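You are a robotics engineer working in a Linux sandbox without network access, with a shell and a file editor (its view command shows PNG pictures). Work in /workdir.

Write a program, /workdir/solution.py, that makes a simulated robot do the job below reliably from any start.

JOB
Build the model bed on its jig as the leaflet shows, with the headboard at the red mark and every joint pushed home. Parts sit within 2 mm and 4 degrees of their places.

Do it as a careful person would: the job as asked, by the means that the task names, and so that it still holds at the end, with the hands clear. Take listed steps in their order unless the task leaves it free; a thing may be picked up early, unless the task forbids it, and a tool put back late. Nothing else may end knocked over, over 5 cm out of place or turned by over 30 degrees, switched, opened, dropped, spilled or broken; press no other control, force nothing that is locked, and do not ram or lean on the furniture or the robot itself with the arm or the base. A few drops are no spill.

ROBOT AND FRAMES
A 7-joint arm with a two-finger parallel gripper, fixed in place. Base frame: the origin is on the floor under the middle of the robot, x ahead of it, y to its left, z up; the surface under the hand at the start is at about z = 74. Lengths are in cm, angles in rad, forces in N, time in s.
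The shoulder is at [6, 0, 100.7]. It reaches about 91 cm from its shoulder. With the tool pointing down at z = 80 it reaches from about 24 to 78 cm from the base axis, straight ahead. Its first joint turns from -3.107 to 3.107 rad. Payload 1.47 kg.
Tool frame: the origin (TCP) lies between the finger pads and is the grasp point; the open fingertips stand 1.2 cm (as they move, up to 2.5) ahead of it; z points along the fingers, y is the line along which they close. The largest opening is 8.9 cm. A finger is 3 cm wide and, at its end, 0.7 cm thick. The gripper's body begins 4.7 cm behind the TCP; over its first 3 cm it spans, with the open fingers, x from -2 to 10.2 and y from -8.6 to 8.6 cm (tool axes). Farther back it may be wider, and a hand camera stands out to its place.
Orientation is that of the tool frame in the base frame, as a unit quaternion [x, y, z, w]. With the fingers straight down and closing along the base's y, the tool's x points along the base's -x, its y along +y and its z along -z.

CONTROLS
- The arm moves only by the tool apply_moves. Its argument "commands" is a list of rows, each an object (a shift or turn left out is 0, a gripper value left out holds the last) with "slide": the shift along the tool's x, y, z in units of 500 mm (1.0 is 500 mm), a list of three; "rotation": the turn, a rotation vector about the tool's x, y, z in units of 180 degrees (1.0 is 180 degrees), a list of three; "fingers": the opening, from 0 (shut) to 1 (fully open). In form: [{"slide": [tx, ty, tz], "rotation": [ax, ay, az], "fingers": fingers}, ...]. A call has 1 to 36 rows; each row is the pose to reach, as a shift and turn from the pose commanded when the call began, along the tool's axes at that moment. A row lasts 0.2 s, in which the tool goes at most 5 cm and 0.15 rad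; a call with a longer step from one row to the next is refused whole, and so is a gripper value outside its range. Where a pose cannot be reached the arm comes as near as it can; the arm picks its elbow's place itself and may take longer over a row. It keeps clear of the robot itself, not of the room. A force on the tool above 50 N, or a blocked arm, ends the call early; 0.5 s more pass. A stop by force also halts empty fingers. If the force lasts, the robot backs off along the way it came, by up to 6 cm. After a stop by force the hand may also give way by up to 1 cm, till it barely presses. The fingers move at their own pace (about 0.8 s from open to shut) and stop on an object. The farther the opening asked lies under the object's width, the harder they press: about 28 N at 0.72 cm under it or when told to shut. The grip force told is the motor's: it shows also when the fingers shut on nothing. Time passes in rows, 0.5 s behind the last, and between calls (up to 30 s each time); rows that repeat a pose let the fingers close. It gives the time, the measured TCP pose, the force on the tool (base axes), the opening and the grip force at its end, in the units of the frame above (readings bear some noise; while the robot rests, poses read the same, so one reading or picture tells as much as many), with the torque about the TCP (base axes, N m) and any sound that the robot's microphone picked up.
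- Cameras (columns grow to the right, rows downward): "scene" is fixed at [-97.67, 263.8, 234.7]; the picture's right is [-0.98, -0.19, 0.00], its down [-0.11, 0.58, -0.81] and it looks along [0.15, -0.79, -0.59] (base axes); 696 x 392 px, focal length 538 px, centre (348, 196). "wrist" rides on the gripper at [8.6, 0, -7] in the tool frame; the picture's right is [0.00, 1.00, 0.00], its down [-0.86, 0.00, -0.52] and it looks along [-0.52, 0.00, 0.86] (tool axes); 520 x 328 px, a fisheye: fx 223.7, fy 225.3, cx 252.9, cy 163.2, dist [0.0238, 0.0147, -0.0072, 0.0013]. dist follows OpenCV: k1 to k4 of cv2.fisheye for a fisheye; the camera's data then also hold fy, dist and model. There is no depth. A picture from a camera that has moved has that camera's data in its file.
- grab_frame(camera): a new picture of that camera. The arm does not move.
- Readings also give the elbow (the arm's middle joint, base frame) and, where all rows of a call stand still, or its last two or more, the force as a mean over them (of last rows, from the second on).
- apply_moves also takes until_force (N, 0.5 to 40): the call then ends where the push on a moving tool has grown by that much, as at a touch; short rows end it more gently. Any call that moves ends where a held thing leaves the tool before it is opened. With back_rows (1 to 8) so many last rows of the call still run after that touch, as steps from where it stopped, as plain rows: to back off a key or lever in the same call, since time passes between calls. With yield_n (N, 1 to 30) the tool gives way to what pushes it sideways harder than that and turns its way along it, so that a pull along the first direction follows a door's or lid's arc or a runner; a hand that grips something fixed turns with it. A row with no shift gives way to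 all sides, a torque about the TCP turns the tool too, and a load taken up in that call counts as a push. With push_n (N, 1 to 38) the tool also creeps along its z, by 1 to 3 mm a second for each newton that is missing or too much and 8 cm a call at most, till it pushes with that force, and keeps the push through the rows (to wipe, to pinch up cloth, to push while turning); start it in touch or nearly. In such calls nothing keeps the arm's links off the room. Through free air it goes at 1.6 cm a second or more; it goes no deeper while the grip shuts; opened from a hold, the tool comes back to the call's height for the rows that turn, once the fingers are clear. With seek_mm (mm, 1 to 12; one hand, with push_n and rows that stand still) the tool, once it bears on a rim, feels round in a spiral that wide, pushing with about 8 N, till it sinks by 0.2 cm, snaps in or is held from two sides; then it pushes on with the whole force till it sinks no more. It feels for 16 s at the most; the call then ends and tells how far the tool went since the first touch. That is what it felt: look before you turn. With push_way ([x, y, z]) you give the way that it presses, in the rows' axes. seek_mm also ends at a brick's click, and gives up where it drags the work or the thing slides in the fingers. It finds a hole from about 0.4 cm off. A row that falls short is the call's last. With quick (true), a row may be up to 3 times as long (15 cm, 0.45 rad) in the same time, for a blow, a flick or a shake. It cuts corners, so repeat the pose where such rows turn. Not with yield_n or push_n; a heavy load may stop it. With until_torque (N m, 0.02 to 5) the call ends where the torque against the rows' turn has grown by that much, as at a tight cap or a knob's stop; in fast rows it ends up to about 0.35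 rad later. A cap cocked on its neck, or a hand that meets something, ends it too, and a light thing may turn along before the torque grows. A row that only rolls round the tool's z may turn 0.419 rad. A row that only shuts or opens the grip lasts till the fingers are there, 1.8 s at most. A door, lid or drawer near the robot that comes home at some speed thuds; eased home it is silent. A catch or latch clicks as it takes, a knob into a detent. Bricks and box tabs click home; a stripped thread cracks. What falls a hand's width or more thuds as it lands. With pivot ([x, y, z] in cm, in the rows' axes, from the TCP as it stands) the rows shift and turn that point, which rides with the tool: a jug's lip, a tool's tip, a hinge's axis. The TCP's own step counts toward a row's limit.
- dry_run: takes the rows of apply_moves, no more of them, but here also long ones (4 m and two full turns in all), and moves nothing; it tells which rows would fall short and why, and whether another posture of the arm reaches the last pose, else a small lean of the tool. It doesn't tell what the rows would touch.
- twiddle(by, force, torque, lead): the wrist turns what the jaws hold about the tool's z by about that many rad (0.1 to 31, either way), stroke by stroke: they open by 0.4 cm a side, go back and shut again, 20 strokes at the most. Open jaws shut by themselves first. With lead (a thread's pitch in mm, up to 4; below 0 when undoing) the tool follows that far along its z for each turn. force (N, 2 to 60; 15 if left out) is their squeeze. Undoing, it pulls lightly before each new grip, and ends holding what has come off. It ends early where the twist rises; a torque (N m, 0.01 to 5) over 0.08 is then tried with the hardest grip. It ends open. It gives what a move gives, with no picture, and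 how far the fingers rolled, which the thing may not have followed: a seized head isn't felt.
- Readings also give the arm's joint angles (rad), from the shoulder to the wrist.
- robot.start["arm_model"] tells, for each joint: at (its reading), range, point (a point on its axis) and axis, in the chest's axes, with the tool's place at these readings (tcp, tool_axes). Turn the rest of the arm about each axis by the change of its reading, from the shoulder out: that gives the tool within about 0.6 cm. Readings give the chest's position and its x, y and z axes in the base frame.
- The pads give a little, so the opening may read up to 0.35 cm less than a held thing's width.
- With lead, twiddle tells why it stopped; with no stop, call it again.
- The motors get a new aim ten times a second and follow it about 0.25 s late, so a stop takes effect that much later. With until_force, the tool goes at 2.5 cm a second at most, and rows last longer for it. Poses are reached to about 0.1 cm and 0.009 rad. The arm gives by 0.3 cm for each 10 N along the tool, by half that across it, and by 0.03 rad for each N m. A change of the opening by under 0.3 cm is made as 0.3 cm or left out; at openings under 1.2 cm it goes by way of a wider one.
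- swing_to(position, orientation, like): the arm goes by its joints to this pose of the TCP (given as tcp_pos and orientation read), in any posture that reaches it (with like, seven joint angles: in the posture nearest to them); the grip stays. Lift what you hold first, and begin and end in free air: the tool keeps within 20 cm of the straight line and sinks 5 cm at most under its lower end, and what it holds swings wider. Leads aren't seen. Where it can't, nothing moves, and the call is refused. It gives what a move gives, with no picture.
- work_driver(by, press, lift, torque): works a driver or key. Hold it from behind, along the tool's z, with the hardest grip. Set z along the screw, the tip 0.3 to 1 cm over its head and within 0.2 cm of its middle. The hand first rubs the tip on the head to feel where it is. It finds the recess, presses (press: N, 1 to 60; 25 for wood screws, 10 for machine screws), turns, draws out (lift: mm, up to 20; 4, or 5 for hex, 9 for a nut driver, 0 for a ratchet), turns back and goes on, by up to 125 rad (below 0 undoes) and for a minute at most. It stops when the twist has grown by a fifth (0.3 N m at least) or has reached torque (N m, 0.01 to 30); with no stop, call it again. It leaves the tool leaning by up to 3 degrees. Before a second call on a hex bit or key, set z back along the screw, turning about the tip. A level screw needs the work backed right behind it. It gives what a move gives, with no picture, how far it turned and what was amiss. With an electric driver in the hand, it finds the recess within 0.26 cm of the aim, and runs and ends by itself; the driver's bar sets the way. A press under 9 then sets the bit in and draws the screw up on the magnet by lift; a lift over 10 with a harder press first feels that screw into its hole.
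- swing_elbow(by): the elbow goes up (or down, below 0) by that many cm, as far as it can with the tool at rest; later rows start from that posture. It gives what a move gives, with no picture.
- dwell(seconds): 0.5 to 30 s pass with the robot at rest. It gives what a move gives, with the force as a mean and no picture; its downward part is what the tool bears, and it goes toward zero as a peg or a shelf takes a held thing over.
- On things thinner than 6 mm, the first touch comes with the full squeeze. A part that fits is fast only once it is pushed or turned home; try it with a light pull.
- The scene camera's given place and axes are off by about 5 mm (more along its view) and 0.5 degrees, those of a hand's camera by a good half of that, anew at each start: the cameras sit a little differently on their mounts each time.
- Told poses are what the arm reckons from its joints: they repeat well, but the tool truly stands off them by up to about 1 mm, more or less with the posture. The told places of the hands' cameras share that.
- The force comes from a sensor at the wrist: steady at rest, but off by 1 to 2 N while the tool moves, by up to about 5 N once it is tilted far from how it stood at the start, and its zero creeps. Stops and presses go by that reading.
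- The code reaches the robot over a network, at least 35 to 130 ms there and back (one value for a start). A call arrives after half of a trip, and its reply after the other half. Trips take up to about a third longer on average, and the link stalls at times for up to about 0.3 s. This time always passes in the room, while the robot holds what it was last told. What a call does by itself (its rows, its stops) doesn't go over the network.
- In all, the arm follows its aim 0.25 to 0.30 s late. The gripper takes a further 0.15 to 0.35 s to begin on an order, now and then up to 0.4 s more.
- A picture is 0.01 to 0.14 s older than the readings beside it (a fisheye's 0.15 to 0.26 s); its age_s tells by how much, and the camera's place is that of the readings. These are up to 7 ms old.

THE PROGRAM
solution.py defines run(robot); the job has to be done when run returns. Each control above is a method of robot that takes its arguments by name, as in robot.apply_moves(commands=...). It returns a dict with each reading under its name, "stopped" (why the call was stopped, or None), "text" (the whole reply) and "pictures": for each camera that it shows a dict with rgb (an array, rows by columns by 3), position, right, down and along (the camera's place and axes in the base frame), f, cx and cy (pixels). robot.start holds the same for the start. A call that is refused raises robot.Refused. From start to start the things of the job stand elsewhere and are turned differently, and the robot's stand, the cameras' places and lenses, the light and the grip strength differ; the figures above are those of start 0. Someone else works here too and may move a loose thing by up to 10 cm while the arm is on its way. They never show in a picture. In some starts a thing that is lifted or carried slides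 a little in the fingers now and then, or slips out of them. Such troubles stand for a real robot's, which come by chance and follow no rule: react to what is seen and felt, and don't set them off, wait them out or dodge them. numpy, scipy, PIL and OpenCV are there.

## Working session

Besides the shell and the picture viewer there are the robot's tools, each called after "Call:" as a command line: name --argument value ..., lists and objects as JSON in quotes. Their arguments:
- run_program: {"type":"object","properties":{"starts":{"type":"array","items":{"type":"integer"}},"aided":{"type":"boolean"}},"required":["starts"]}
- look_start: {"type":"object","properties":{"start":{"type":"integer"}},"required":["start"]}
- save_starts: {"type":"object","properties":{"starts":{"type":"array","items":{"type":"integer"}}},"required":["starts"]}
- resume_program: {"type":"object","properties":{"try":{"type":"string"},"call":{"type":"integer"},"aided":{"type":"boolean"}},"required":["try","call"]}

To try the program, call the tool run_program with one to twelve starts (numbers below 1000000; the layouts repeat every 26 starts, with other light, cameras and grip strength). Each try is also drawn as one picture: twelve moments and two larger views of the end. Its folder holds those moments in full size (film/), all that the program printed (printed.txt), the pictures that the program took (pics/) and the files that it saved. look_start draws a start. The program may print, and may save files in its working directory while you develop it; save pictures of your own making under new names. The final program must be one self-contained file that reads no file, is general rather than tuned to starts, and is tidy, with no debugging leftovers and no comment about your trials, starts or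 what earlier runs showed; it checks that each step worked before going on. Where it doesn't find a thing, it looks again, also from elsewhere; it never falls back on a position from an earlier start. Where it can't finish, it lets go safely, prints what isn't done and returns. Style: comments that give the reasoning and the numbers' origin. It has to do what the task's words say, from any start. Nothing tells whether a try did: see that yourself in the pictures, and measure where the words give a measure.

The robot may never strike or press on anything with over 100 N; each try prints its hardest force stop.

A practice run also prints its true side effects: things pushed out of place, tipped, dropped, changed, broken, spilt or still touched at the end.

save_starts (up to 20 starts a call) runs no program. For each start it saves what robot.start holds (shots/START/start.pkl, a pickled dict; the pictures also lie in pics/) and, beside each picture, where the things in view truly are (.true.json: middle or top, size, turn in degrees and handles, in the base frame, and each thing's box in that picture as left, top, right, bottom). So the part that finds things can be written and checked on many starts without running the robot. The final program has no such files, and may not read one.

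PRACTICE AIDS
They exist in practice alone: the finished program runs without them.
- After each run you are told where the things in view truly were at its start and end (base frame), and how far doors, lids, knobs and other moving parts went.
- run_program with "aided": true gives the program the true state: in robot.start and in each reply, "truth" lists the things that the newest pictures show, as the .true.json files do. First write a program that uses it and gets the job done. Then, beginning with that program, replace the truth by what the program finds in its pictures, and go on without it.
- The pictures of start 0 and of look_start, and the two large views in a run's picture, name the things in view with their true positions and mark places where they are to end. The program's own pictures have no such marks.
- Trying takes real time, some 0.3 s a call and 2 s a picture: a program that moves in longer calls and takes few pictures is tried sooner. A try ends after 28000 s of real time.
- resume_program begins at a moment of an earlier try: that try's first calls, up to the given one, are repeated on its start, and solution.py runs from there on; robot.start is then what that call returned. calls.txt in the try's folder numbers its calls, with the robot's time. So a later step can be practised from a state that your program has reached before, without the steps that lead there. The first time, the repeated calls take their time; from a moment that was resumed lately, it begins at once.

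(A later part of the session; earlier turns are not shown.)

```bash
cd /workdir && sed -n 480,1020p solution.py
```

```text
            camera.mount = camera.mount @ untwist(step[len(bodies)])
            for view, part in zip(views, step[len(bodies) + 1:]):
                view.slack = view.slack + part
    return np.sqrt(np.diag(np.linalg.inv(normal)))[:mount_index].reshape(-1, 6)


# ----------------------------------------------------------------------------------------------
# Finding things: a plan of the bench suggests places, and the edges in the pictures decide
# ----------------------------------------------------------------------------------------------

BENCH_AREA = (20, -60), (96, 80)    # all of the bench that the arm can reach


def tints(rgb):
    """Redness, yellowness and lightness as logarithms: light and colour cast only add to them."""
    red, green, blue = np.moveaxis(np.log(rgb + 8), -1, 0)
    return np.stack([red - green, green - blue, green], -1)


class Plan:
    """The views redrawn as one picture from straight above, on a level plane. What the known
    things hide is left out."""

    CELL = 0.2

    def __init__(self, views, low, high, height, known=()):
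        self.low, self.height = np.array(low, float), height
        x, y = np.meshgrid(*(np.arange(a, b, self.CELL) for a, b in zip(low, high)))
        grid = np.stack([x, y, np.full_like(x, height)], -1)
        total, weights, least_red = 0, 1e-12, np.full(x.shape, 9.0)
        for view in views:
            sight = view.pose[:3, 3] - grid
            steep = unit(sight)[..., 2]
            pixels = view.pixels(grid)
            usable = view.shows(pixels, known) & (steep > 0.55)
            tint = tints(view.colours(pixels))
            weight = usable * steep ** 8
            total, weights = total + tint * weight[..., None], weights + weight
            least_red = np.where(usable, np.minimum(least_red, tint[..., 0]), least_red)
        self.seen = least_red < 9
        mean = total / weights[..., None]
        self.bare = np.median(mean[self.seen], axis=0)
        self.tint = np.where(self.seen[..., None], mean - self.bare, 0).astype(np.float32)
        self.unexplained = self.seen.astype(np.uint8)
        # A cell that looks red from every side lies in a part, not behind one.
        self.red = np.where(self.seen, least_red - self.bare[0], 0).astype(np.float32)

    def wood(self, wood):
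        """About 1 on that wood and 0 on the bench. The limits lie half way between the woods'
        tints: redness 0.3 and more for cherry, 0.15 for the dark plank and 1 for the mark."""
        redness, yellowness, lightness = np.moveaxis(self.tint, -1, 0)
        if wood == "mark":
            return np.clip((redness - 0.55) / 0.3, 0, 1)
        if wood == "cherry":
            return np.clip((self.red - 0.05) / 0.2, 0, 1)
        if wood == "dark":
            return np.clip(self.red / 0.1, 0, 1) * np.clip(-lightness / 0.4 - 1, 0, 1)
        # Pale wood is only a little lighter than the bench, so it is told from what lies round it.
        ridge = cv2.morphologyEx(cv2.blur(lightness + 1.5 * yellowness, (3, 3)), cv2.MORPH_TOPHAT, np.ones((13, 13)))
        return np.clip((ridge - 0.04) / 0.2, 0, 1) * (self.red < 0.1)

    def erase(self, thing):
        outline = np.round((thing.corners()[:, :2] - self.low) / self.CELL).astype(np.int32)
        cv2.fillConvexPoly(self.unexplained, cv2.convexHull(outline), 0)

    def bars(self, wood, length, width):
        """The places for a bar of that wood and size, as (score, x, y, yaw), the best first."""
        image = (self.wood(wood) * cv2.erode(self.unexplained, np.ones((3, 3)))).astype(np.float32)
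        image = cv2.morphologyEx(image, cv2.MORPH_TOPHAT, np.ones((35, 35)))    # no part is 7 cm wide
        side = int(np.hypot(*image.shape))
        half_length, half_width = length / 2 / self.CELL, width / 2 / self.CELL

        def mean(picture, along, across, at=(0, 0)):
            box = cv2.blur(picture, (int(along) | 1, int(across) | 1))
            return [np.roll(box, (round(k * at[1]), round(k * at[0])), (0, 1)) for k in (-1, 1)]

        best, yaws = np.zeros(image.shape, np.float32), np.zeros(image.shape)
        # From one yaw to the next, the bar's ends move by half a centimetre.
        for yaw in np.arange(0, np.pi, min(1 / length, 0.15)):
            warp = cv2.getRotationMatrix2D(np.array(image.shape[::-1]) / 2, np.degrees(yaw), 1)
            warp[:, 2] += (side - np.array(image.shape[::-1])) / 2
            level = cv2.warpAffine(image, warp, (side, side))
            inner = mean(level, 2 * half_length - 2, 2 * half_width - 2)[0]
            flanks = mean(level, 2 * half_length, 3, (0, half_width + 3))
            tips = mean(level, 7, 2 * half_width - 2, (half_length - 5, 0))
            beyond = mean(level, 3, 2 * half_width - 2, (half_length + 3, 0))
            score = (inner - np.maximum(*flanks) / 2 - np.minimum(*flanks) / 2) / 2 + (sum(tips) - sum(beyond)) / 4
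            score = np.minimum(score, 1.5 * (inner - np.minimum(*flanks)))
            score = cv2.warpAffine(score, warp, image.shape[::-1], flags=cv2.WARP_INVERSE_MAP | cv2.INTER_LINEAR)
            yaws[score > best] = yaw
            best = np.maximum(best, score)
        peaks = np.argwhere((best > 0.2) & (best == cv2.dilate(best, np.ones((9, 9)))))
        found = [(best[r, c], *(self.low + self.CELL * np.array([c, r])), yaws[r, c]) for r, c in peaks]
        return sorted(found, reverse=True)


def rests(kind, any_way=False):
    """The ways a part can lie with its longer side along x: as the kit is laid out, or on any face."""
    shape = SHAPES[kind]
    return [attitude for attitude in shape.attitudes if shape.extent(attitude)[0] >= shape.extent(attitude)[1]
            and (any_way or (abs(attitude[2, 0]) if kind == "post" else attitude[2, 2]) == 1)]


def nearest_views(views, thing, count):
    """The views that show most of the thing, largest."""
    points = carry(thing.pose, thing.shape.points[::7])

    def worth(view):
        return (view.shows(view.pixels(points)) / ((points - view.pose[:3, 3]) ** 2).sum(1)).sum()
    return sorted(views, key=worth, reverse=True)[:count]


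def evidence(views, thing, scene):
    """How many of the thing's edge points lie on an edge in the views, and how many should:
    each for the edges that run along the part in the picture and for those that run across it,
    which alone show a lengthwise shift. Points that crowd closer than 2 pixels count for less."""
    found, expected = np.zeros(2), np.zeros(2)
    for view in views:
        points, tangents = sightings(view, thing, scene)
        if len(points):
            _, offset, clarity = view.edges(points, tangents, 2)
            edge, axis = (view.pixels(points + Shape.SPACING * way) - view.pixels(points)
                          for way in (tangents, thing.lengthwise))
            across = (np.abs((unit(edge) * unit(axis)).sum(1)) < 0.87).astype(int)
            weight = np.minimum(np.linalg.norm(edge, axis=1) / 2, 1)
            found += np.bincount(across, weight * np.sqrt(clarity) * np.exp(-0.5 * (offset / 0.7) ** 2), 2)
            expected += np.bincount(across, weight, 2)
    return found, expected


def merit(views, thing, scene):
    """The evidence beyond chance: a wrong guess meets some edge about three times in ten."""
    found, expected = evidence(views, thing, scene)
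    return (found - 0.3 * expected).sum()


def borne_out(views, thing, scene, share=0.5):
    """A right pose meets 70 to 95 in a hundred of its edges, fewer of the short ones across."""
    found, expected = evidence(views, thing, scene)
    return found.sum() > share * expected.sum() + 5 and found[1] >= 0.35 * expected[1] - 1


def plain_to_see(views, thing, scene):
    """A fallen part may lie in so many ways that some wrong guess meets six in ten of its edges,
    most easily from afar. The right one meets two thirds or more."""
    found, expected = (count.sum() for count in evidence(views, thing, scene))
    return found > 0.62 * expected > 120 and borne_out(views, thing, scene)


def gone(views, thing, scene):
    """Whether the views show the thing's place well, and no more of its edges than chance would."""
    found, expected = evidence(views, thing, scene)
    return expected.sum() > 100 and found.sum() < 0.38 * expected.sum()


def right_wood(views, thing, scene, bare):
    """Whether the thing's own wood shows at its place; the planks differ in nothing else. Against
    the bare bench, redness and yellowness add up to about 0.27 for the dark one, 0.5 for cherry
    and -0.12 for paper."""
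    shape, others = thing.shape, [other for other in scene if other is not thing]
    core = carry(thing.pose, shape.core[::5])
    seen = [tints(view.colours(view.pixels(core[None])))[0, view.visible(core, others)] for view in views]
    redness, yellowness, _ = np.median(np.vstack(seen + [bare]), axis=0) - bare
    if "plank" in thing.kind and (redness + yellowness < 0.39) != (shape.wood == "dark"):
        return False
    return (redness < 0.1) == (shape.wood == "pale") and redness + yellowness > -0.06


def refine(views, thing, scene, give, anchor=None):
    """Fit one thing, also trying shifts along its length that are too long for a fit to catch."""
    fit(views, [Body([thing], give, anchor)], scene, (8, 6, 4, 3, 2))
    start, scores = thing.pose, {}
    way = thing.lengthwise * (1, 1, give[2] > 0.05)     # never into the bench that it stands on
    # A side rail also fits fairly well with its pockets one place on.
    for slide in [*np.arange(-12, 13) * 0.125] + [-SLAT_PITCH, SLAT_PITCH] * (thing.kind == "side rail"):
        thing.pose = shift(*(slide * way)) @ start
        found, expected = evidence(views, thing, scene)
        # Long edges fit wherever the part is put, so for them it is the misses that tell.
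        scores[slide] = (found - (0.8, 0.3) * expected).sum() - max(abs(slide), slide ** 2 / 2)
    thing.pose = shift(*(max(scores, key=scores.get) * way)) @ start
    fit(views, [Body([thing], give, anchor)], scene, (3, 2, 2))


LYING = (1, 1, 0.01, 0.001, 0.001, 0.1)     # the give of a part that lies on something level


def overlap(part, other):
    """Whether a part would run into another thing by more than a fit can be off."""
    return other.shape.solid(carry(inverse(other.pose) @ part.pose, part.shape.core)).any()


def search(views, plan, floor, wanted, scene, any_way=False):
    """Find the wanted kinds of part (a list, with repeats) lying at the height of floor, among
    the known things of the scene. The best borne out are taken first; their marks are then wiped
    off the plan, so that fainter ones come up in the next pass."""
    wanted, found, tried, bars = list(wanted), [], {}, functools.lru_cache(None)(plan.bars)
    for thing in scene:
        if thing.corners()[:, 2].max() > floor + 0.3:
            plan.erase(thing)
    for extra in (2, 4, 8, 12):
        for kind in sorted(set(wanted)):
            shape = SHAPES[kind]
            for number, attitude in enumerate(rests(kind, any_way)):
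                length, width, height = shape.extent(attitude)
                for _, x, y, yaw in bars(shape.wood, length, width)[:wanted.count(kind) + extra]:
                    key = kind, number, round(x, 1), round(y, 1)
                    if key not in tried:
                        thing = Thing(kind, shift(x, y, floor + height / 2) @ turn(z=yaw) @ attitude)
                        near = nearest_views(views, thing, 6)
                        around = [thing] + [t for t in scene + found if t.distance(thing.centre) < 20]
                        fit(near, [Body([thing], LYING)], around, (6, 5, 4, 3, 2, 2))
                        # With one end hidden in the plan, the guess is off along its length.
                        if not borne_out(near, thing, around) and merit(near, thing, around) > 150:
                            refine(near, thing, around, LYING)
                        good = borne_out(near, thing, around) and right_wood(near, thing, around, plan.bare)
                        tried[key] = thing, merit(near, thing, around), good
        for thing, _, good in sorted(tried.values(), key=lambda guess: -guess[1]):
            if good and thing.kind in wanted and not any(overlap(thing, other) for other in scene + found):
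                wanted.remove(thing.kind)
                found.append(thing)
                plan.erase(thing)
                bars.cache_clear()
    return found


def find_jig(views, bench):
    """The jig, by its red mark; fitting it also tells the camera's true place on the tool."""
    best, best_merit = None, 0
    for _, x, y, yaw in Plan(views, *BENCH_AREA, bench + SHAPES["jig"].size[2]).bars("mark", 10, 1.6)[:3]:
        for side in (-1, 1):
            jig = Thing("jig", shift(x, y, bench) @ turn(z=yaw + side * np.pi / 2) @ shift(x=-MARK_X))
            near = nearest_views(views, jig, 8)
            fit(near, [Body([jig], (1, 1, 0.5, 0.001, 0.001, 0.1))], [jig], (12, 10, 8, 6, 5, 4, 3))
            # Till the camera's place is known, the views disagree and the edges fit only loosely.
            found, expected = evidence(near, jig, [jig])
            if (found - 0.15 * expected).sum() > best_merit:
                best, best_merit = jig, (found - 0.15 * expected).sum()
    return best


# ----------------------------------------------------------------------------------------------
# Finding a fallen part that leans on others: its long edges are located in space first
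# ----------------------------------------------------------------------------------------------

class Sketch:
    """The straight edges in a view that no known thing accounts for. They are found in the view
    redrawn as by a pinhole camera that looks straight down, where straight lines stay straight."""

    FOCAL, HALF = 220, 330      # pixels; as sharp as the fisheye, and 56 degrees to each side

    def __init__(self, view, scene):
        self.eye = view.pose[:3, 3]
        pixels = view.pixels(self.eye + self.rays(np.indices((2 * self.HALF,) * 2).T))
        known = np.uint8(~view.shows(pixels))
        known[self.index(self.cells(np.vstack([sightings(view, thing, scene)[0] for thing in scene])))] = 1
        known = cv2.dilate(known, np.ones((5, 5)))
        # Red tells the woods' faces apart, blue tells cherry from the bench.
        image = np.uint8(70 * np.log(view.colours(pixels) / 8 + 1))
        found = [cv2.createLineSegmentDetector().detect(image[..., channel].copy())[0] for channel in (0, 2)]
        ends = np.vstack([np.zeros((0, 2, 2))] + [some.reshape(-1, 2, 2) for some in found if some is not None])
        fresh = known[self.index(np.linspace(ends[:, 0], ends[:, 1], 12))].mean(0) < 0.7
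        ends = ends[fresh & (np.linalg.norm(ends[:, 1] - ends[:, 0], axis=1) > 16)]
        self.ends = self.rays(ends)
        self.lines = cv2.polylines(np.zeros_like(known), list(np.int32(np.round(ends))), False, 1, 2)

    def rays(self, cells):
        return np.insert((cells - self.HALF) / self.FOCAL, 2, -1, axis=-1)

    def cells(self, points):
        sight = points - self.eye
        return self.HALF + self.FOCAL * sight[..., :2] / np.maximum(-sight[..., 2:], 0.1)

    def index(self, cells):
        return tuple(np.moveaxis(np.round(cells).astype(int).clip(0, 2 * self.HALF - 1), -1, 0)[::-1])


def long_edges(views, scene, room, longest, count):
    """The longest unexplained edges above the free bench that most views agree on, each as a
    frame at its middle with x along it. Any two edges from two views define one."""
    sketches, lines = [Sketch(view, scene) for view in views], []
    for one, two in itertools.permutations(sketches, 2):
        if np.linalg.norm(one.eye - two.eye) > 30:
            continue
        planes = np.cross(two.ends[:, 0], two.ends[:, 1])
        depths = (planes @ (two.eye - one.eye))[:, None, None] / (np.einsum("mk,nek->mne", planes, one.ends) + 1e-9)
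        ends = (one.eye + depths[..., None] * one.ends).reshape(-1, 2, 3)
        lines.append(ends[(np.abs(ends[..., 2] - room.bench - 9.7) < 10).all(1)])
    lines = np.vstack(lines)
    middles, lengths = lines.mean(1), np.linalg.norm(lines[:, 1] - lines[:, 0], axis=1)
    samples = np.linspace(lines[:, 0], lines[:, 1], 12)
    agreeing = sum(sketch.lines[sketch.index(sketch.cells(samples))].mean(0) for sketch in sketches)
    scores = (agreeing - 2.2) * np.sqrt(lengths) * (lengths < longest + 0.5) * (middles[:, 2] > room.bench + 0.4)
    # An edge that runs along the surface of something is that of a shadow.
    for thing in scene:
        scores *= thing.distance(samples[::5]).mean(0) > 0.4
    scores *= room.read(cv2.dilate(room.clutter, np.ones((21, 21))), middles) <= room.bench
    for _ in range(count):
        if not (scores > 0).any():
            return
        best = scores.argmax()
        along = unit(lines[best, 1] - lines[best, 0])
        yield frame(Rotation.align_vectors([along], [(1, 0, 0)])[0].as_matrix(), middles[best])
        scores[np.linalg.norm(np.cross(lines - middles[best], along), axis=2).max(1) < 0.6] = 0


ANY_WAY = (0.4, 0.4, 0.4, 0.1, 0.1, 0.1)    # the give of a part that may lean


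def flips(thing):
    """The thing turned over and end for end: its block stays, its pockets change sides."""
    shape = thing.shape
    for attitude in shape.attitudes[1:]:
        if (shape.extent(attitude) == shape.size).all():
            yield Thing(thing.kind, thing.pose @ shift(*shape.centre) @ attitude)


def along_edge(views, kind, edge, scene):
    """The best pose of a part that has this long edge: first its roll round it, then its place along it."""
    shape = SHAPES[kind]

    def worth(thing):
        return merit(views, thing, scene + [thing])

    blocks = {tuple(shape.extent(attitude)): attitude for attitude in shape.attitudes
              if shape.extent(attitude)[0] > shape.size.max() / 2}
    guesses = []
    for attitude, roll in itertools.product(blocks.values(), np.arange(16) * np.pi / 8):
        guesses.append(Thing(kind, edge @ turn(x=roll) @ shift(0, *shape.extent(attitude)[1:] / 2) @ attitude))
        fit(views, [Body(guesses[-1:], (0.01, 0.1, 0.1, 0.3, 0.02, 0.02), edge)], guesses[-1:], (5, 3, 2))
    slides = [shift(*(by * edge[:3, 0])) for by in np.arange(-shape.size.max() / 2, shape.size.max() / 2, 0.7)]
    guesses = [max((Thing(kind, slide @ guess.pose) for slide in slides), key=worth)
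               for guess in sorted(guesses, key=worth)[-2:]]
    guesses += [flip for guess in guesses for flip in flips(guess)]
    for guess in guesses:
        refine(views, guess, scene + [guess], ANY_WAY)
    return max(guesses, key=worth)


def search_space(views, wanted, scene, room, bare):
    """Find the wanted kinds of part however they lie, as long as they rest on something."""
    guesses, found = [], []
    heights = cv2.dilate(room.heights(scene), np.ones((5, 5)))
    for edge in long_edges(views, scene, room, max(SHAPES[kind].size.max() for kind in wanted), 12):
        if any(guess.distance(edge[:3, 3]) < 0.5 for _, guess in guesses):
            continue
        around = [thing for thing in scene if thing.distance(edge[:3, 3]) < 25]
        for kind in sorted(set(wanted)):
            near = nearest_views(views, Thing(kind, edge), 6)
            guess = along_edge(near, kind, edge, around)
            points = carry(guess.pose, guess.shape.points)
            if (plain_to_see(near, guess, around + [guess]) and right_wood(near, guess, around, bare)
                    and room.admits(guess) and room.headroom(heights, points) < 0.4
                    and not any(overlap(guess, other) for other in around)):
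                guesses.append((merit(near, guess, around + [guess]), guess))
    for _, guess in sorted(guesses, key=lambda guess: -guess[0]):
        if (sum(thing.kind == guess.kind for thing in found) < wanted.count(guess.kind)
                and not any(overlap(guess, other) for other in found)):
            found.append(guess)
    return found


# ----------------------------------------------------------------------------------------------
# The arm
# ----------------------------------------------------------------------------------------------

class Trouble(Exception):
    """A step did not go as planned."""


class Kinematics:
    """The arm model of robot.start, for choosing grips and postures that the arm can reach."""

    def __init__(self, start):
        model = start["arm_model"]
        chest = frame(np.array(start["chest axes"], float).T, start["chest position"])
        self.rest, self.range = np.array(model["at"]), np.array(model["range"])
        self.axes = unit(np.array(model["axis"]) @ chest[:3, :3].T)
        self.points = carry(chest, model["point"])
        axes = Rotation.from_matrix(np.array(model["tool_axes"]).T).as_matrix()
        self.tool = chest @ frame(axes, model["tcp"])
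        self.shoulder = self.points[1]
        self.length = np.linalg.norm(np.diff(self.points[1::2], axis=0), axis=1).sum()
        self.wrist = carry(inverse(self.tool), self.points[5])

    def forward(self, joints):
        turns = Rotation.from_rotvec(self.axes * (joints - self.rest)[:, None]).as_matrix()
        pose, axes, points = np.eye(4), [], []
        for rot, axis, point in zip(turns, self.axes, self.points):
            axes.append(pose[:3, :3] @ axis)
            points.append(carry(pose, point))
            pose = pose @ frame(rot, point - rot @ point)
        return pose @ self.tool, np.array(axes), np.array(points)

    def bearing(self, position):
        return np.arctan2(position[..., 1] - self.shoulder[1], position[..., 0] - self.shoulder[0])

    def spare(self, pose):
        """How much farther the arm could stretch. The wrist joint lies on a circle round the tool's z."""
        x, y, z = np.einsum("...ij,...i->j...", pose[..., :3, :3], self.shoulder - pose[..., :3, 3])
        return self.length - np.hypot(np.hypot(x, y) - np.hypot(*self.wrist[:2]), z - self.wrist[2])

    def swivel(self, pose):
        """The tool's yaw, counted from the direction away from the shoulder. Joint 7 is at
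        about minus this, so it must never pass through half a turn."""
        return wrap(np.arctan2(pose[..., 0, 1], -pose[..., 1, 1]) - self.bearing(pose[..., :3, 3]))

    def solve(self, pose, joints=None):
        """Joint angles for a tool pose, in the plain elbow-up posture unless others are given
        to start from; None if there are none."""
        if joints is None:
            joints = [self.bearing(pose[:3, 3]), 0.5, 0, 1.6, 0, 1.0, -self.swivel(pose)]
        joints = np.array(joints, float)
        for _ in range(40):
            now, axes, points = self.forward(joints)
            # 30 cm of shift weigh as much as 1 rad of turn.
            error = np.r_[(pose[:3, 3] - now[:3, 3]) / 30, twist(pose @ inverse(now))[3:]]
            if np.abs(error).max() < 5e-4:
                return joints
            jacobian = np.vstack([np.cross(axes, now[:3, 3] - points).T / 30, axes.T])
            step = jacobian.T @ np.linalg.solve(jacobian @ jacobian.T + 1e-3 * np.eye(6), error)
            step *= min(1, 0.4 / np.abs(step).max())
            joints = np.clip(joints + step, self.range[:, 0] + 0.05, self.range[:, 1] - 0.05)
        return None


class Arm:
    """Moves the tool along straight lines and keeps the newest readings."""

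    def __init__(self, robot):
        self.robot = robot
        self.kinematics = Kinematics(robot.start)
        self.read(robot.start)
        self.aim = self.pose.copy()

    def read(self, reply):
        self.reply = reply
        self.pose = frame(Rotation.from_quat(reply["orientation"]).as_matrix(), reply["tcp_pos"])
        self.opening = reply["grip_width"]
        self.joints = np.array(reply["joint angles"], float)

    def call(self, control, **arguments):
        try:
            self.read(getattr(self.robot, control)(**arguments))
        except self.robot.Refused as refusal:
            raise Trouble(f"the robot refused a move: {refusal}") from refusal

    def follow(self, poses, opening=None, **options):
        """One row for each pose. Returns None, or why the arm stopped on the way."""
        poses = list(poses)
        while poses:
            rows, sent, origin = [], [self.aim], inverse(self.aim)
            while poses and len(rows) < 36:
                step = twist(origin @ poses[0])
                if rows and (np.linalg.norm(step[3:]) > 2.8 or np.linalg.norm(step[:3]) > 140):
                    break
                rows.append({"slide": (step[:3] / 50).tolist(), "rotation": (step[3:] / np.pi).tolist()})
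                if opening is not None:
                    rows[-1]["fingers"] = float(np.clip(opening / FULL_OPENING, 0, 1))
                sent.append(poses.pop(0))
            self.call("apply_moves", commands=rows, **options)
            why = self.reply["stopped"] or ("out of reach" if "out of reach" in self.reply["text"] else None)
            if why:
                self.aim = self.halted(sent)
                return why
            self.aim = sent[-1]
        return None

    def halted(self, sent):
        """After a stop, the pose commanded lies on the rows' line, as far along as the tool got."""
        points = np.array([pose[:3, 3] for pose in sent])
        way = unit(points[-1] - points[0])
        aim = shift(*(way * (way @ (self.pose[:3, 3] - points[0])))) @ sent[0]
        error = twist(inverse(aim) @ self.pose)
        return aim if np.abs(error[:3]).max() < 0.3 and np.abs(error[3:]).max() < 0.02 else self.pose.copy()

    def settle(self):
        """In free air the tool scatters evenly round the pose commanded, which tells where that is."""
        self.aim = self.aim @ untwist(0.5 * twist(inverse(self.aim) @ self.pose))

    def line(self, start, goal, step=4.0):
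        """Poses from start to goal, within the limits of a row (5 cm, 0.15 rad). The yaw goes
        the way round that joint 7 allows."""
        kin = self.kinematics
        yaws = [kin.swivel(p) + kin.bearing(p[:3, 3]) for p in (start, goal)]
        tilts = [turn(z=-yaw) @ frame(p[:3, :3]) for yaw, p in zip(yaws, (start, goal))]
        tilt = twist(inverse(tilts[0]) @ tilts[1])[3:]
        way = goal[:3, 3] - start[:3, 3]
        angle = abs(yaws[1] - yaws[0]) + np.linalg.norm(tilt)
        count = int(np.ceil(max(np.linalg.norm(way) / step, angle / 0.14, 1e-6)))
        return [shift(*(start[:3, 3] + k * way)) @ turn(z=yaws[0] + k * (yaws[1] - yaws[0]))
                @ tilts[0] @ turn(*(k * tilt)) for k in np.arange(1, count + 1) / count]

    def move(self, *goals, step=4.0, rest=0, **options):
        """Go through the goals and stay there for so many rows; returns like follow."""
        poses = [self.aim]
        for goal in goals:
            poses += self.line(poses[-1], goal, step)
        return self.follow(poses[1:] + poses[-1:] * rest, **options)

    def wiggle(self):
        """Under a light push straight down, go once round a circle of 1.2 mm: that eases a part
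        down a lead-in, and strains one that is already home by 5 N at most."""
        circle = [shift(0.12 * np.cos(a), 0.12 * np.sin(a)) @ self.aim for a in np.arange(13) * np.pi / 6]
        self.follow([self.aim] * 3 + circle + [self.aim] * 2, push_n=8, push_way=(-self.aim[2, :3]).tolist())
        self.aim = self.pose.copy()

    def feel_round(self):
        """Under a light push straight down, spiral out by up to 4 mm till what is held sinks."""
        self.call("apply_moves", commands=[{}] * 3, push_n=8, seek_mm=4, push_way=(-self.aim[2, :3]).tolist())
        self.aim = self.pose.copy()

    def twisting(self, poses):
        """How far from its plain posture the arm would come out of these rows. It takes the least
        joint motion for each row, as solve does; near a straight wrist that can twist it up."""
        joints, plain = self.joints, self.kinematics.solve(poses[-1])
        for pose in poses:
            joints = self.kinematics.solve(pose, joints)
            if joints is None:
                return np.inf
        return 0 if plain is None else np.abs(joints - plain).max()

    def swing(self, goal):
        """Go by the joints, into the plain posture."""
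        joints = self.kinematics.solve(goal)
        if joints is None:
            raise Trouble("a pose is out of reach")
        self.call("swing_to", position=goal[:3, 3].tolist(), like=joints.tolist(),
                  orientation=Rotation.from_matrix(goal[:3, :3]).as_quat().tolist())
        self.aim = self.pose.copy()


# ----------------------------------------------------------------------------------------------
# Keeping clear of the room
# ----------------------------------------------------------------------------------------------

@functools.lru_cache(None)
def hand_points(opening, margin):
    """The outside of the hand in the tool frame, thickened by the margin, as points too close for
    a post's prong to pass between. The body is as given, 0.3 cm larger: links (which close in
    with the fingers), housing, camera and flange."""
    # A finger counts as a wedge, from its 0.7 cm end to its hinge 6 cm up and 3.2 cm out.
```

```bash
cd /workdir && sed -n 1020,1430p solution.py
```

```text
    # A finger counts as a wedge, from its 0.7 cm end to its hinge 6 cm up and 3.2 cm out.
    x, share, up = lattice((-1.5 - margin, 0, 0), (1.5 + margin, 1, 6.8), 0.4).T
    y = opening / 2 - margin + share * (0.7 + 0.42 * up + 2 * margin)
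    fingers = [np.c_[x, side * y, tip_reach(opening) - up] for side in (-1, 1)]
    links = max(5.8, 4.5 + opening / 2)
    boxes = [((-2.3, -links, -7.7), (2.3, links, -4.4)), ((-4.1, -5.8, -15), (4.1, 5.8, -7.7)),
             ((2.3, -4, -13), (10.7, 4, -4.4)), ((-4.5, -4.5, -20), (4.5, 4.5, -15))]
    body = [lattice(np.subtract(low, margin), np.add(high, margin), 0.7) for low, high in boxes]
    # The wrist joint, 4.5 cm thick each way, lies 7.6 cm to any side of the tool's z.
    wrist = [(12 * np.cos(a), 12 * np.sin(a), z) for a in np.arange(0, 6.28, 0.1) for z in (-20, -25, -30)]
    return np.vstack(fingers + body + [wrist])


@functools.lru_cache(None)
def mitten(opening):
    """The hand with the gap between its fingers filled: on the way, nothing may get into that."""
    return np.unique(np.vstack([hand_points(round(share * opening, 1), 0) for share in (0, 0.35, 0.7, 1)]), axis=0)


class Room:
    """The height of everything on the bench, as a map."""

    CELL = 0.1

    def __init__(self, plan, jig, parts):
        """Starts from what a plan at bench height shows besides the jig and the parts."""
        self.low, self.bench = plan.low, np.float32(plan.height)
        for thing in [jig] + parts:
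            plan.erase(thing)
        redness, yellowness, lightness = np.moveaxis(cv2.blur(plan.tint, (3, 3)), -1, 0)
        y, x = plan.low[::-1, None, None] + plan.CELL * np.indices(plan.seen.shape)
        heights = np.zeros(plan.seen.shape, np.float32)
        # Wares such as trays count as 4 cm high (the tray is 3.5). What is dark in front of the parts is the floor.
        wares = (plan.red > 0.15) | ((lightness < -1) & (x > jig.centre[0] - 15))
        for patch in self._patches(wares & (cv2.erode(plan.unexplained, np.ones((7, 7))) > 0), 15, 1):
            heights[patch] = 4
        # Leaflets stand at the back, leaning away at 60 degrees; paper is 0.12 bluer than the bench.
        paper = (redness + yellowness < -0.075) & (lightness > -0.15) & (x > jig.centre[0] + 8)
        for patch in self._patches(paper, 3, 25):
            # The foot is the edge that comes closest to the patch's middle. Only near it is the
            # width true: what stands higher is smeared sideways in the plan.
            yaws = np.arange(-15, 16) * 0.02
            depths = np.outer(np.cos(yaws), x[patch]) + np.outer(np.sin(yaws), y[patch])
            k = (depths.mean(1) - depths.min(1)).argmin()
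            back = np.cos(yaws[k]) * x + np.sin(yaws[k]) * y - depths[k].min() + 0.3
            along = np.cos(yaws[k]) * y - np.sin(yaws[k]) * x
            width = along[patch & paper & (back < 9)]
            within = (back > 0) & (along > width.min() - 1) & (along < width.max() + 1)
            heights = np.maximum(heights, within * (1 + 1.9 * back).clip(max=35))
        scale = plan.CELL / self.CELL
        heights = cv2.dilate(heights.astype(np.float32), np.ones((3, 3)))
        self.clutter = self.bench + cv2.resize(heights, None, fx=scale, fy=scale, interpolation=cv2.INTER_NEAREST)
        # The jig stands square on the bench, so a rectangle round the kit as laid out is surely bench.
        kit = carry(inverse(jig.pose), np.vstack([part.corners() for part in parts]))
        outline = carry(jig.pose, corners(kit.min(0) - 1.5, kit.max(0) + 1.5))
        self.used = self._fill(np.zeros(self.clutter.shape, np.uint8), outline, 1) > 0
        self.front = outline[:, 0].min()    # the bench's front edge may be as near as this

    def _fill(self, chart, points, value):
        cells = np.round((points[:, :2] - self.low) / self.CELL).astype(np.int32)
        return cv2.fillConvexPoly(chart, cv2.convexHull(cells), value)

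    @staticmethod
    def _patches(mask, speck, gap):
        """The mask as convex patches of 10 square cm or more, specks dropped and gaps bridged (cells)."""
        mask = cv2.morphologyEx(mask.astype(np.uint8), cv2.MORPH_OPEN, np.ones((speck, speck)))
        count, labels = cv2.connectedComponents(cv2.dilate(mask, np.ones((gap, gap))))
        for label in range(1, count):
            cells = np.argwhere((labels == label) & (mask > 0))[:, ::-1].astype(np.int32)
            if len(cells) * Plan.CELL ** 2 > 10:
                yield cv2.fillConvexPoly(np.zeros_like(mask), cv2.convexHull(cells), 1) > 0

    def heights(self, things):
        heights = self.clutter.copy()
        blocks = [carry(thing.pose, corners(*cell)) for thing in things for cell in thing.shape.cells]
        for block in sorted(blocks, key=lambda block: block[:, 2].max()):
            self._fill(heights, block, block[:, 2].max())
        return np.maximum(heights, self.clutter)

    def read(self, chart, points):
        index = np.round((points[..., :2] - self.low) / self.CELL).astype(int)
        index = np.clip(index, 0, np.array(chart.shape[::-1]) - 1)
        return chart[index[..., 1], index[..., 0]]

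    def headroom(self, heights, points):
        """How far the lowest of the points is above whatever is under it."""
        return (points[:, 2] - self.read(heights, points)).min()

    def admits(self, thing):
        """Whether a part can lie so: not in the wares, whose rims look much like rails, nor in the
        bench. Only an end that juts out over the edge may dip below its top."""
        points = carry(thing.pose, thing.shape.points)
        sunk = (points[:, 2] < self.bench - 0.4) & self.read(self.used, points)
        return thing.centre[2] > self.read(self.clutter, thing.centre) and not sunk.any()


# ----------------------------------------------------------------------------------------------
# Choosing grips and paths
# ----------------------------------------------------------------------------------------------

# part: the part's pose, turned by one of its symmetries; hold: the tool's pose in that frame;
# goal: the lay-by to take the part to, or None for its seat
Grip = collections.namedtuple("Grip", "cost part hold width opening goal")
LOOK_HEIGHT = 7.0       # from this far above its grip, the camera has a part's ends in view
WIDEST = 6.0            # leaves the fingers 1.4 cm a side
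ELBOW_ROOM = 7.0        # what a leaning hand needs beside a part
TALL = 12.0             # only a long part on its end stands higher, and it topples at a touch
TUMBLE = 10.0           # a leg that falls from carrying height can tumble nearly twice its length
SKIM = 0.6              # a lift that just frees a part from the bench, with the arm's sag allowed for
STOP_COST = 2.2         # a stop at a lay-by is about as bad as seating a part with a lean of 0.4 rad


@functools.lru_cache(None)
def grip_table(kind):
    """The grips tried on a part, as arrays in its frame: cost, tool pose and width. Leaning the
    tool between the faces, or gripping off centre, brings far places within reach; leaning one
    way to take and the other way to put down turns a part over."""
    shape, rows = SHAPES[kind], []
    for axes in QUARTER_TURNS:
        block = frame(axes, shape.centre)       # x along the pads, y across them, z up
        length, width, height = shape.extent(inverse(block))
        if width > WIDEST:
            continue
        spots = [x for x in np.arange(-9, 10) * 1.5 if x == 0 or abs(x) < length / 2 - 0.9]
        depths = {min(d, height - 0.2) for d in ((3.2, 2.2) if length < 4 else (2.0, 1.5, 1.1, 0.65))}
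        # A slide along the pads shows only on an edge that runs across the top of the part.
        edges = carry(inverse(block), shape.points[np.abs(shape.tangents @ axes[:, 0]) < 0.5])
        marks = edges[edges[:, 2] > height / 2 - 0.01, 0]
        pads = np.stack(np.meshgrid(np.arange(-1.35, 1.5, 0.3), (0.05 - width / 2, width / 2 - 0.05),
                                    tip_reach(width) - np.arange(0.15, 3, 0.3)), -1)
        for lean in np.arange(-6, 8) * 0.15:
            tool = tool_pose((0, 0, 0), 0, lean) @ shift(z=-tip_reach(width))
            for along, depth in itertools.product(spots, depths):
                # The pads' lowest corner goes to the depth, and the middle of their hold on the spot.
                hold = block @ shift(along + 0.9 * np.sin(lean), 0, height / 2 - depth + 1.5 * abs(np.sin(lean))) @ tool
                area = shape.solid(carry(hold, pads)).sum((1, 2)).min() * 0.3 ** 2
                # The picture ends 9.4 cm from an upright tool.
                blind = not ((marks > along - 1) & (marks < along + 9.4 + 8 * lean)).any()
                if area > 0.3:
                    cost = (along / 5) ** 2 + (max(depths) - depth) / 2 + 1.5 * blind + 0.2 / area
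                    rows.append((cost, hold, width))
    return [np.array(column) for column in zip(*rows)]


def turns_needed(shape, pose):
    """How many quarter turns between the fingers it takes to bring a part upright."""
    if max((pose @ symmetry)[2, 2] for symmetry in shape.symmetries) > 0.7:
        return 0
    up = np.abs(pose[2, :3]).argmax()
    return 1 if up < 2 and shape.size[1 - up] <= WIDEST else 2


def way_out(thing, tool):
    """The way up from a grip that keeps to the plane of the pads, and how far along it the
    fingertips are 1 cm clear of the part."""
    way = unit((0, 0, 1) - tool[2, 1] * tool[:3, 1])
    tips = carry(tool, [(-1.5, 0, tip_reach(0)), (1.5, 0, tip_reach(0))])
    return way, (thing.corners() @ way).max() + 1 - (tips @ way).min()


class Planner:
    """Chooses how to take each part, and the ways through the air, from the arm model and the room's map."""

    def __init__(self, arm, room, jig):
        self.arm, self.kinematics, self.room, self.jig = arm, arm.kinematics, room, jig

    def outward(self, pose, by):
        """The pose, shifted level and away from the shoulder."""
        bearing = self.kinematics.bearing(pose[:3, 3])
        return shift(by * np.cos(bearing), by * np.sin(bearing)) @ pose

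    def strain(self, tools, rise):
        """The cost of tool poses that are come at from so far above. Upright is best: the push
        then runs along the fingers. So are a wrist near its middle and an arm not quite stretched."""
        raised = tools.copy()
        raised[..., 2, 3] += rise
        spare = np.minimum(self.kinematics.spare(tools), self.kinematics.spare(raised))
        tilt, swivel = np.arccos(-tools[..., 2, 2].clip(-1, 1)), np.abs(self.kinematics.swivel(tools))
        cost = 4 * tilt ** 2 + 0.03 * swivel ** 4 + 0.2 * np.maximum(0, 2.5 - spare) ** 2
        return np.where((spare < 0.3) | (tilt > 1.1) | (swivel > 2.6), np.inf, cost)

    def clear(self, heights, tool, opening, margin=0.15):
        """Whether the hand has room there. The margin covers the millimetre to which poses are reached."""
        return self.room.headroom(heights, carry(tool, hand_points(round(opening, 1), margin))) > 0.05

    def reachable(self, heights, tool):
        """Whether the arm gets there with its forearm, 5 cm thick each way, clear as well. The
        wrist (joint 6) may straighten only where the distance asks for it."""
        joints = self.kinematics.solve(tool)
        if joints is None or joints[5] < (0.2 if self.kinematics.spare(tool) > 12 else -0.4):
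            return False
        elbow, wrist = self.kinematics.forward(joints)[2][[3, 5]]
        forearm = np.linspace(elbow, wrist, 8)[:, None] + lattice((-5, -5, -5), (5, 5, 5), 1)
        return self.room.headroom(heights, forearm.reshape(-1, 3)) > 0

    def grips(self, thing, heights, goals, rise=2, care=1):
        """For each goal that allows one, the easiest grip that takes the thing there. The strain
        at the goal counts care times."""
        def strain(pose, tools, least):
            # The fingertips, under 3 cm below the TCP, come down from 1 cm above the part.
            top = thing.at(pose).corners()[:, 2].max()
            return self.strain(tools, np.maximum(least, top + 4 - tools[..., 2, 3]))

        costs, holds, widths = grip_table(thing.kind)
        costs = costs + strain(thing.pose, thing.pose @ holds, LOOK_HEIGHT)
        costs, holds, widths = (column[costs < np.inf] for column in (costs, holds, widths))
        tools = thing.pose @ holds
        for failed, symmetry in itertools.product(thing.failed_holds, thing.shape.symmetries):
            costs += np.maximum(0, 3 - np.linalg.norm((holds - symmetry @ failed)[:, :3, 3], axis=1) / 2)

        @functools.lru_cache(None)
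        def play(k):
            """The most that the fingers can open beyond the part, or 0 if the hand has no room."""
            most = 0
            for spare in (0.5, 0.9, 1.6):
                hand = carry(tools[k], hand_points(round(widths[k] + spare, 1), 0))
                if not self.clear(heights, tools[k], widths[k] + spare) or thing.distance(hand).min() < 0.2:
                    break
                most = spare
            return most if most and self.reachable(heights, tools[k]) else 0

        for goal in goals:
            ends = np.array([goal @ symmetry @ holds for symmetry in thing.shape.symmetries])
            totals, best = costs + care * strain(goal, ends, rise), None
            for s, k in np.argwhere(totals < np.inf)[totals[totals < np.inf].argsort()]:
                if best and best.cost <= totals[s, k]:
                    break
                if not (play(k) and self.clear(heights, ends[s, k], widths[k] + 0.6)):
                    continue
                cost = totals[s, k] + 0.15 / play(k) ** 2
                if (not best or cost < best.cost) and self.reachable(heights, ends[s, k]):
                    symmetry = thing.shape.symmetries[s]
                    best = Grip(cost, thing.pose @ inverse(symmetry), symmetry @ holds[k],
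                                widths[k], widths[k] + play(k), goal)
            if best:
                yield best

    def lay_bys(self, shape, heights, most_turns):
        """Free places near the jig to put a part down, those farthest from everything first."""
        free = (heights <= self.room.bench) & self.room.used
        space = cv2.distanceTransform(free.astype(np.uint8), cv2.DIST_L2, 3) * self.room.CELL
        spots = np.array([(x, y, 0) for x in range(-28, 9, 2) for y in range(-28, 29, 2)]) + self.jig.centre
        places = []
        for attitude, yaw in itertools.product(shape.attitudes, (0, np.pi / 4)):
            if turns_needed(shape, attitude) == most_turns:
                extent = shape.extent(attitude)
                pose = turn(z=yaw) @ attitude
                outline = carry(turn(z=yaw), lattice(-extent / 2 * (1, 1, 0), extent / 2 * (1, 1, 0), 1.5))
                room = self.room.read(space, spots[:, None] + outline).min(1)
                if extent[2] > TALL:
                    room *= self.harmless_fall(heights, spots, extent[2] * turn(z=yaw)[:3, extent.argmin()])
                while room.max() > 1.5:
                    x, y, _ = spots[room.argmax()]
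                    places.append((room.max(), shift(x, y, self.room.bench + extent[2] / 2) @ pose))
                    room[np.hypot(*(spots[:, :2] - (x, y)).T) < 10] = 0
        return [pose for _, pose in sorted(places, key=lambda place: -place[0])]

    def harmless_fall(self, heights, spots, reach):
        """A part on its end tips over at 0.04 rad the thin way, which even opening fingers can bring
        about. Says for each spot whether it would then lie on the bench, off the jig and on nothing
        higher than a rail. Its middle slides out to 0.6 of its length, so 0.7 has to be bench."""
        lines = spots[:, None] + np.outer(np.linspace(-1, 1, 41), reach)
        clear = (self.room.read(heights, lines) < self.room.bench + 3) & (self.jig.distance(lines) > 1)
        return clear.all(1) & self.room.read(self.room.used, lines[:, 6:-6]).all(1)

    def first_grip(self, thing, heights, step, most_stops=3):
        """The first grip of the easiest way to the step's seat, with the cost of the whole way.
        A part that is far off, or lies the wrong way up, is put down and taken again on the way."""
        best = next(self.grips(thing, heights, [self.jig.pose @ step.seat], step.entry + 2, care=2), None)
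        best = best and best._replace(goal=None)
        for stops in range(1, most_stops + 1):
            if best and best.cost < STOP_COST * stops:
                break
            ways = []
            # The last of three stops is upright and the one before on end; the first only brings it near.
            places = self.lay_bys(thing.shape, heights, stops - 1)[:96]
            for grip in itertools.islice(self.grips(thing, heights, places), 24 // stops):
                onward = self.first_grip(thing.at(grip.goal), heights, step, stops - 1)
                if onward:
                    ways.append(grip._replace(cost=STOP_COST + grip.cost / 4 + onward.cost))
                if len(ways) == 8 // stops:
                    break
            best = min(ways + [best] * bool(best), key=lambda way: way.cost, default=None)
        return best

    def clearing(self, thing, loose, scene):
        """For a part that is hemmed in: the nearest loose neighbour that can be taken well away
        from it, and the grip for that. None if there is none."""
        edges = carry(thing.pose, thing.shape.points)
        for other in sorted(loose, key=lambda other: other.distance(edges).min()):
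            if other is not thing and other.distance(edges).min() < ELBOW_ROOM:
                heights = self.room.heights([rest for rest in scene if rest is not other])
                places = self.lay_bys(other.shape, heights, turns_needed(other.shape, other.pose))
                places = [place for place in places if other.at(place).distance(edges).min() > ELBOW_ROOM]
                grip = next(self.grips(other, heights, places[:32]), None)
                if grip:
                    return other, grip
        return None

    def drag(self, thing, heights):
        """For a part that is out of reach or too close to something: the tool pose that presses
        on it with a corner of the shut fingers, and the way to slide it. None if there is none."""
        shape, up = thing.shape, np.abs(thing.pose[2, :3]).argmax()
        top = thing.centre + thing.pose[:3, up] * np.sign(thing.pose[2, up]) * shape.size[up] / 2
        length = shape.size.max() * (up != shape.size.argmax())
        presses = [shift(*(top + along * length * thing.lengthwise))
                   @ tool_pose((0, 0, 0), self.kinematics.bearing(top) + yaw, lean) @ shift(1.5, 0, -tip_reach(0))
                   for lean in (0.45, 0.75, 1.05) for along in (0, -0.2, 0.2, -0.4, 0.4)
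                   for yaw in (0, -0.6, 0.6, -1.2, 1.2, -1.8, 1.8)]
        presses = [tool for tool in presses if self.strain(tool, 2) < np.inf and self.clear(heights, tool, 0)
                   and self.reachable(heights, tool)]
        core = carry(thing.pose, lattice(shape.low + 0.15, shape.high - 0.15, 0.5))
        places = np.array([place[:3, 3] for place in self.lay_bys(shape, heights, 0)[:8]] or [self.jig.centre])

        def remoteness(point):
            return np.linalg.norm((places - point)[:, :2], axis=1).min()

        ways, present = [], next(self.grips(thing, heights, [thing.pose]), None)
        heading = np.arctan2(*thing.pose[1::-1, (up + 1) % 3])
        for angle in heading + np.arange(24) * np.pi / 12:
            along = np.array([np.cos(angle), np.sin(angle), 0])
            # With a friction of 0.6 on the bench, a part tips once this ratio passes 0.8.
            tipping = (shape.size[up] * np.abs(along @ thing.pose[:3, :3]) / shape.size).max()
            tools = presses
            for first, last in itertools.pairwise((0, 1.5, 3, 5, 8, 12, 17)):
                shifts = [shift(*(by * along)) for by in np.arange(last, first, -0.5)]
                there = thing.at(shifts[0] @ thing.pose)
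                on_bench = self.room.read(self.room.used, there.centre[None]) or along @ (self.jig.centre - top) > 0
                if not on_bench or any(self.room.headroom(heights, carry(step, core)) < -0.2 for step in shifts):
                    break
                tools = [tool for tool in tools if self.strain(shifts[0] @ tool, 2) < np.inf
                         and all(self.clear(heights, step @ tool, 0) for step in shifts[::3])]
                if not tools:
                    break
                grip = next(self.grips(there, heights, [there.pose]), None)
                # If no one drag frees the part, it is at least brought nearer to an open place.
                nearer = remoteness(there.centre) < remoteness(top) - 1
                if (grip and grip.cost < present.cost - 1) if present else (grip or nearer):
                    cost = grip.cost + last / 4 if grip else 20 + remoteness(there.centre)
                    ways.append((cost + 30 * max(0, tipping - 0.55), tools[0], last * along))
        return min(ways, key=lambda way: way[0])[1:] if ways else None

    def draw_in(self, thing, tool, width, others):
        """For a part that is held near the bench's front edge, the level shift that takes it
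        farthest in from there, between the other things. None if it gains under 2 cm."""
        wanted = self.room.front + TUMBLE - thing.corners()[:, 0].min()
        if wanted < 2:
            return None
        heights = cv2.dilate(self.room.heights(others), np.ones((11, 11)))
        outside = lattice(thing.shape.low, thing.shape.high, 0.5)
        body = np.vstack([carry(tool, mitten(round(width, 1))), carry(thing.pose, outside)]) + (0, 0, SKIM)
        ways = []
        for angle in sorted(np.arange(-4, 5) * 0.3, key=abs):
            for by in np.arange(0.5, min(wanted / np.cos(angle), 12), 0.5):
                way = by * np.array([np.cos(angle), np.sin(angle), 0])
                if self.room.headroom(heights, body + way) < SKIM / 2:
                    break
                ways.append(way)
        return max((way for way in ways if way[0] >= 2), key=lambda way: way[0] - abs(way[1]) / 10, default=None)

    def within_reach(self, pose):
        """The pose, drawn in towards the shoulder as far as it has to be."""
        for _ in range(60):
            if self.kinematics.spare(pose) > 0.3:
                break
            pose = self.outward(pose, -0.5)
        return pose

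    def vantage(self, tool, things):
        """The tool pose, drawn in till it can be reached with the open hand well clear of everything."""
        heights = cv2.dilate(self.room.heights(things), np.ones((41, 41)))
        tool = self.within_reach(tool)
        while self.room.headroom(heights, carry(tool, mitten(FULL_OPENING))) < 2:
            tool = self.within_reach(shift(z=1) @ self.outward(tool, -0.7))
        return tool

    def path(self, goal, things, body, least, margin):
        """Poses that take the body (points in the tool frame) up, across and down to the goal. The
        way across keeps the margin from all things and from the least height, but runs no higher
        than it has to: a part that slips then has only a short way to fall."""
        heights = np.maximum(cv2.dilate(self.room.heights(things), np.ones((15 * margin | 1,) * 2)), least)
        start = self.arm.aim
        straight = [start] + self.arm.line(start, goal, 3)
        bow = np.sin(np.linspace(0, np.pi, len(straight)))

        def lifted(pose, level):
            return self.within_reach(shift(z=level - pose[2, 3]) @ pose)

        ways = []
        for pull in (0, 8, 16):     # a bow towards the robot leads round what stands at the back
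            across = [self.outward(pose, -pull * share) for pose, share in zip(straight, bow)]
            levels = np.full(len(across), min(start[2, 3], goal[2, 3]))
            levels[[0, -1]] = start[2, 3], goal[2, 3]
            # The arm cuts corners by about one row, so a pose needs the room of its neighbours too.
            steps = np.abs(np.subtract.outer(*[np.arange(len(across))] * 2))
            for _ in range(40):
                smooth = (levels - 3 * np.maximum(steps - 1, 0)).max(1)
                poses = [lifted(pose, level) for pose, level in zip(across, smooth)]
                short = np.array([margin - self.room.headroom(heights, carry(pose, body)) for pose in poses])
                if short.max() < 0.01:
                    ways.append((smooth.max() + pull / 2, poses))
                    break
                levels = np.where(short > 0, smooth + np.minimum(short, 2), levels)
        if not ways:
            raise Trouble("no free path")
        poses = min(ways, key=lambda way: way[0])[1]
        return poses[:1] + poses + poses[-1:] + [goal]
# ----------------------------------------------------------------------------------------------
# Building
# ----------------------------------------------------------------------------------------------
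```

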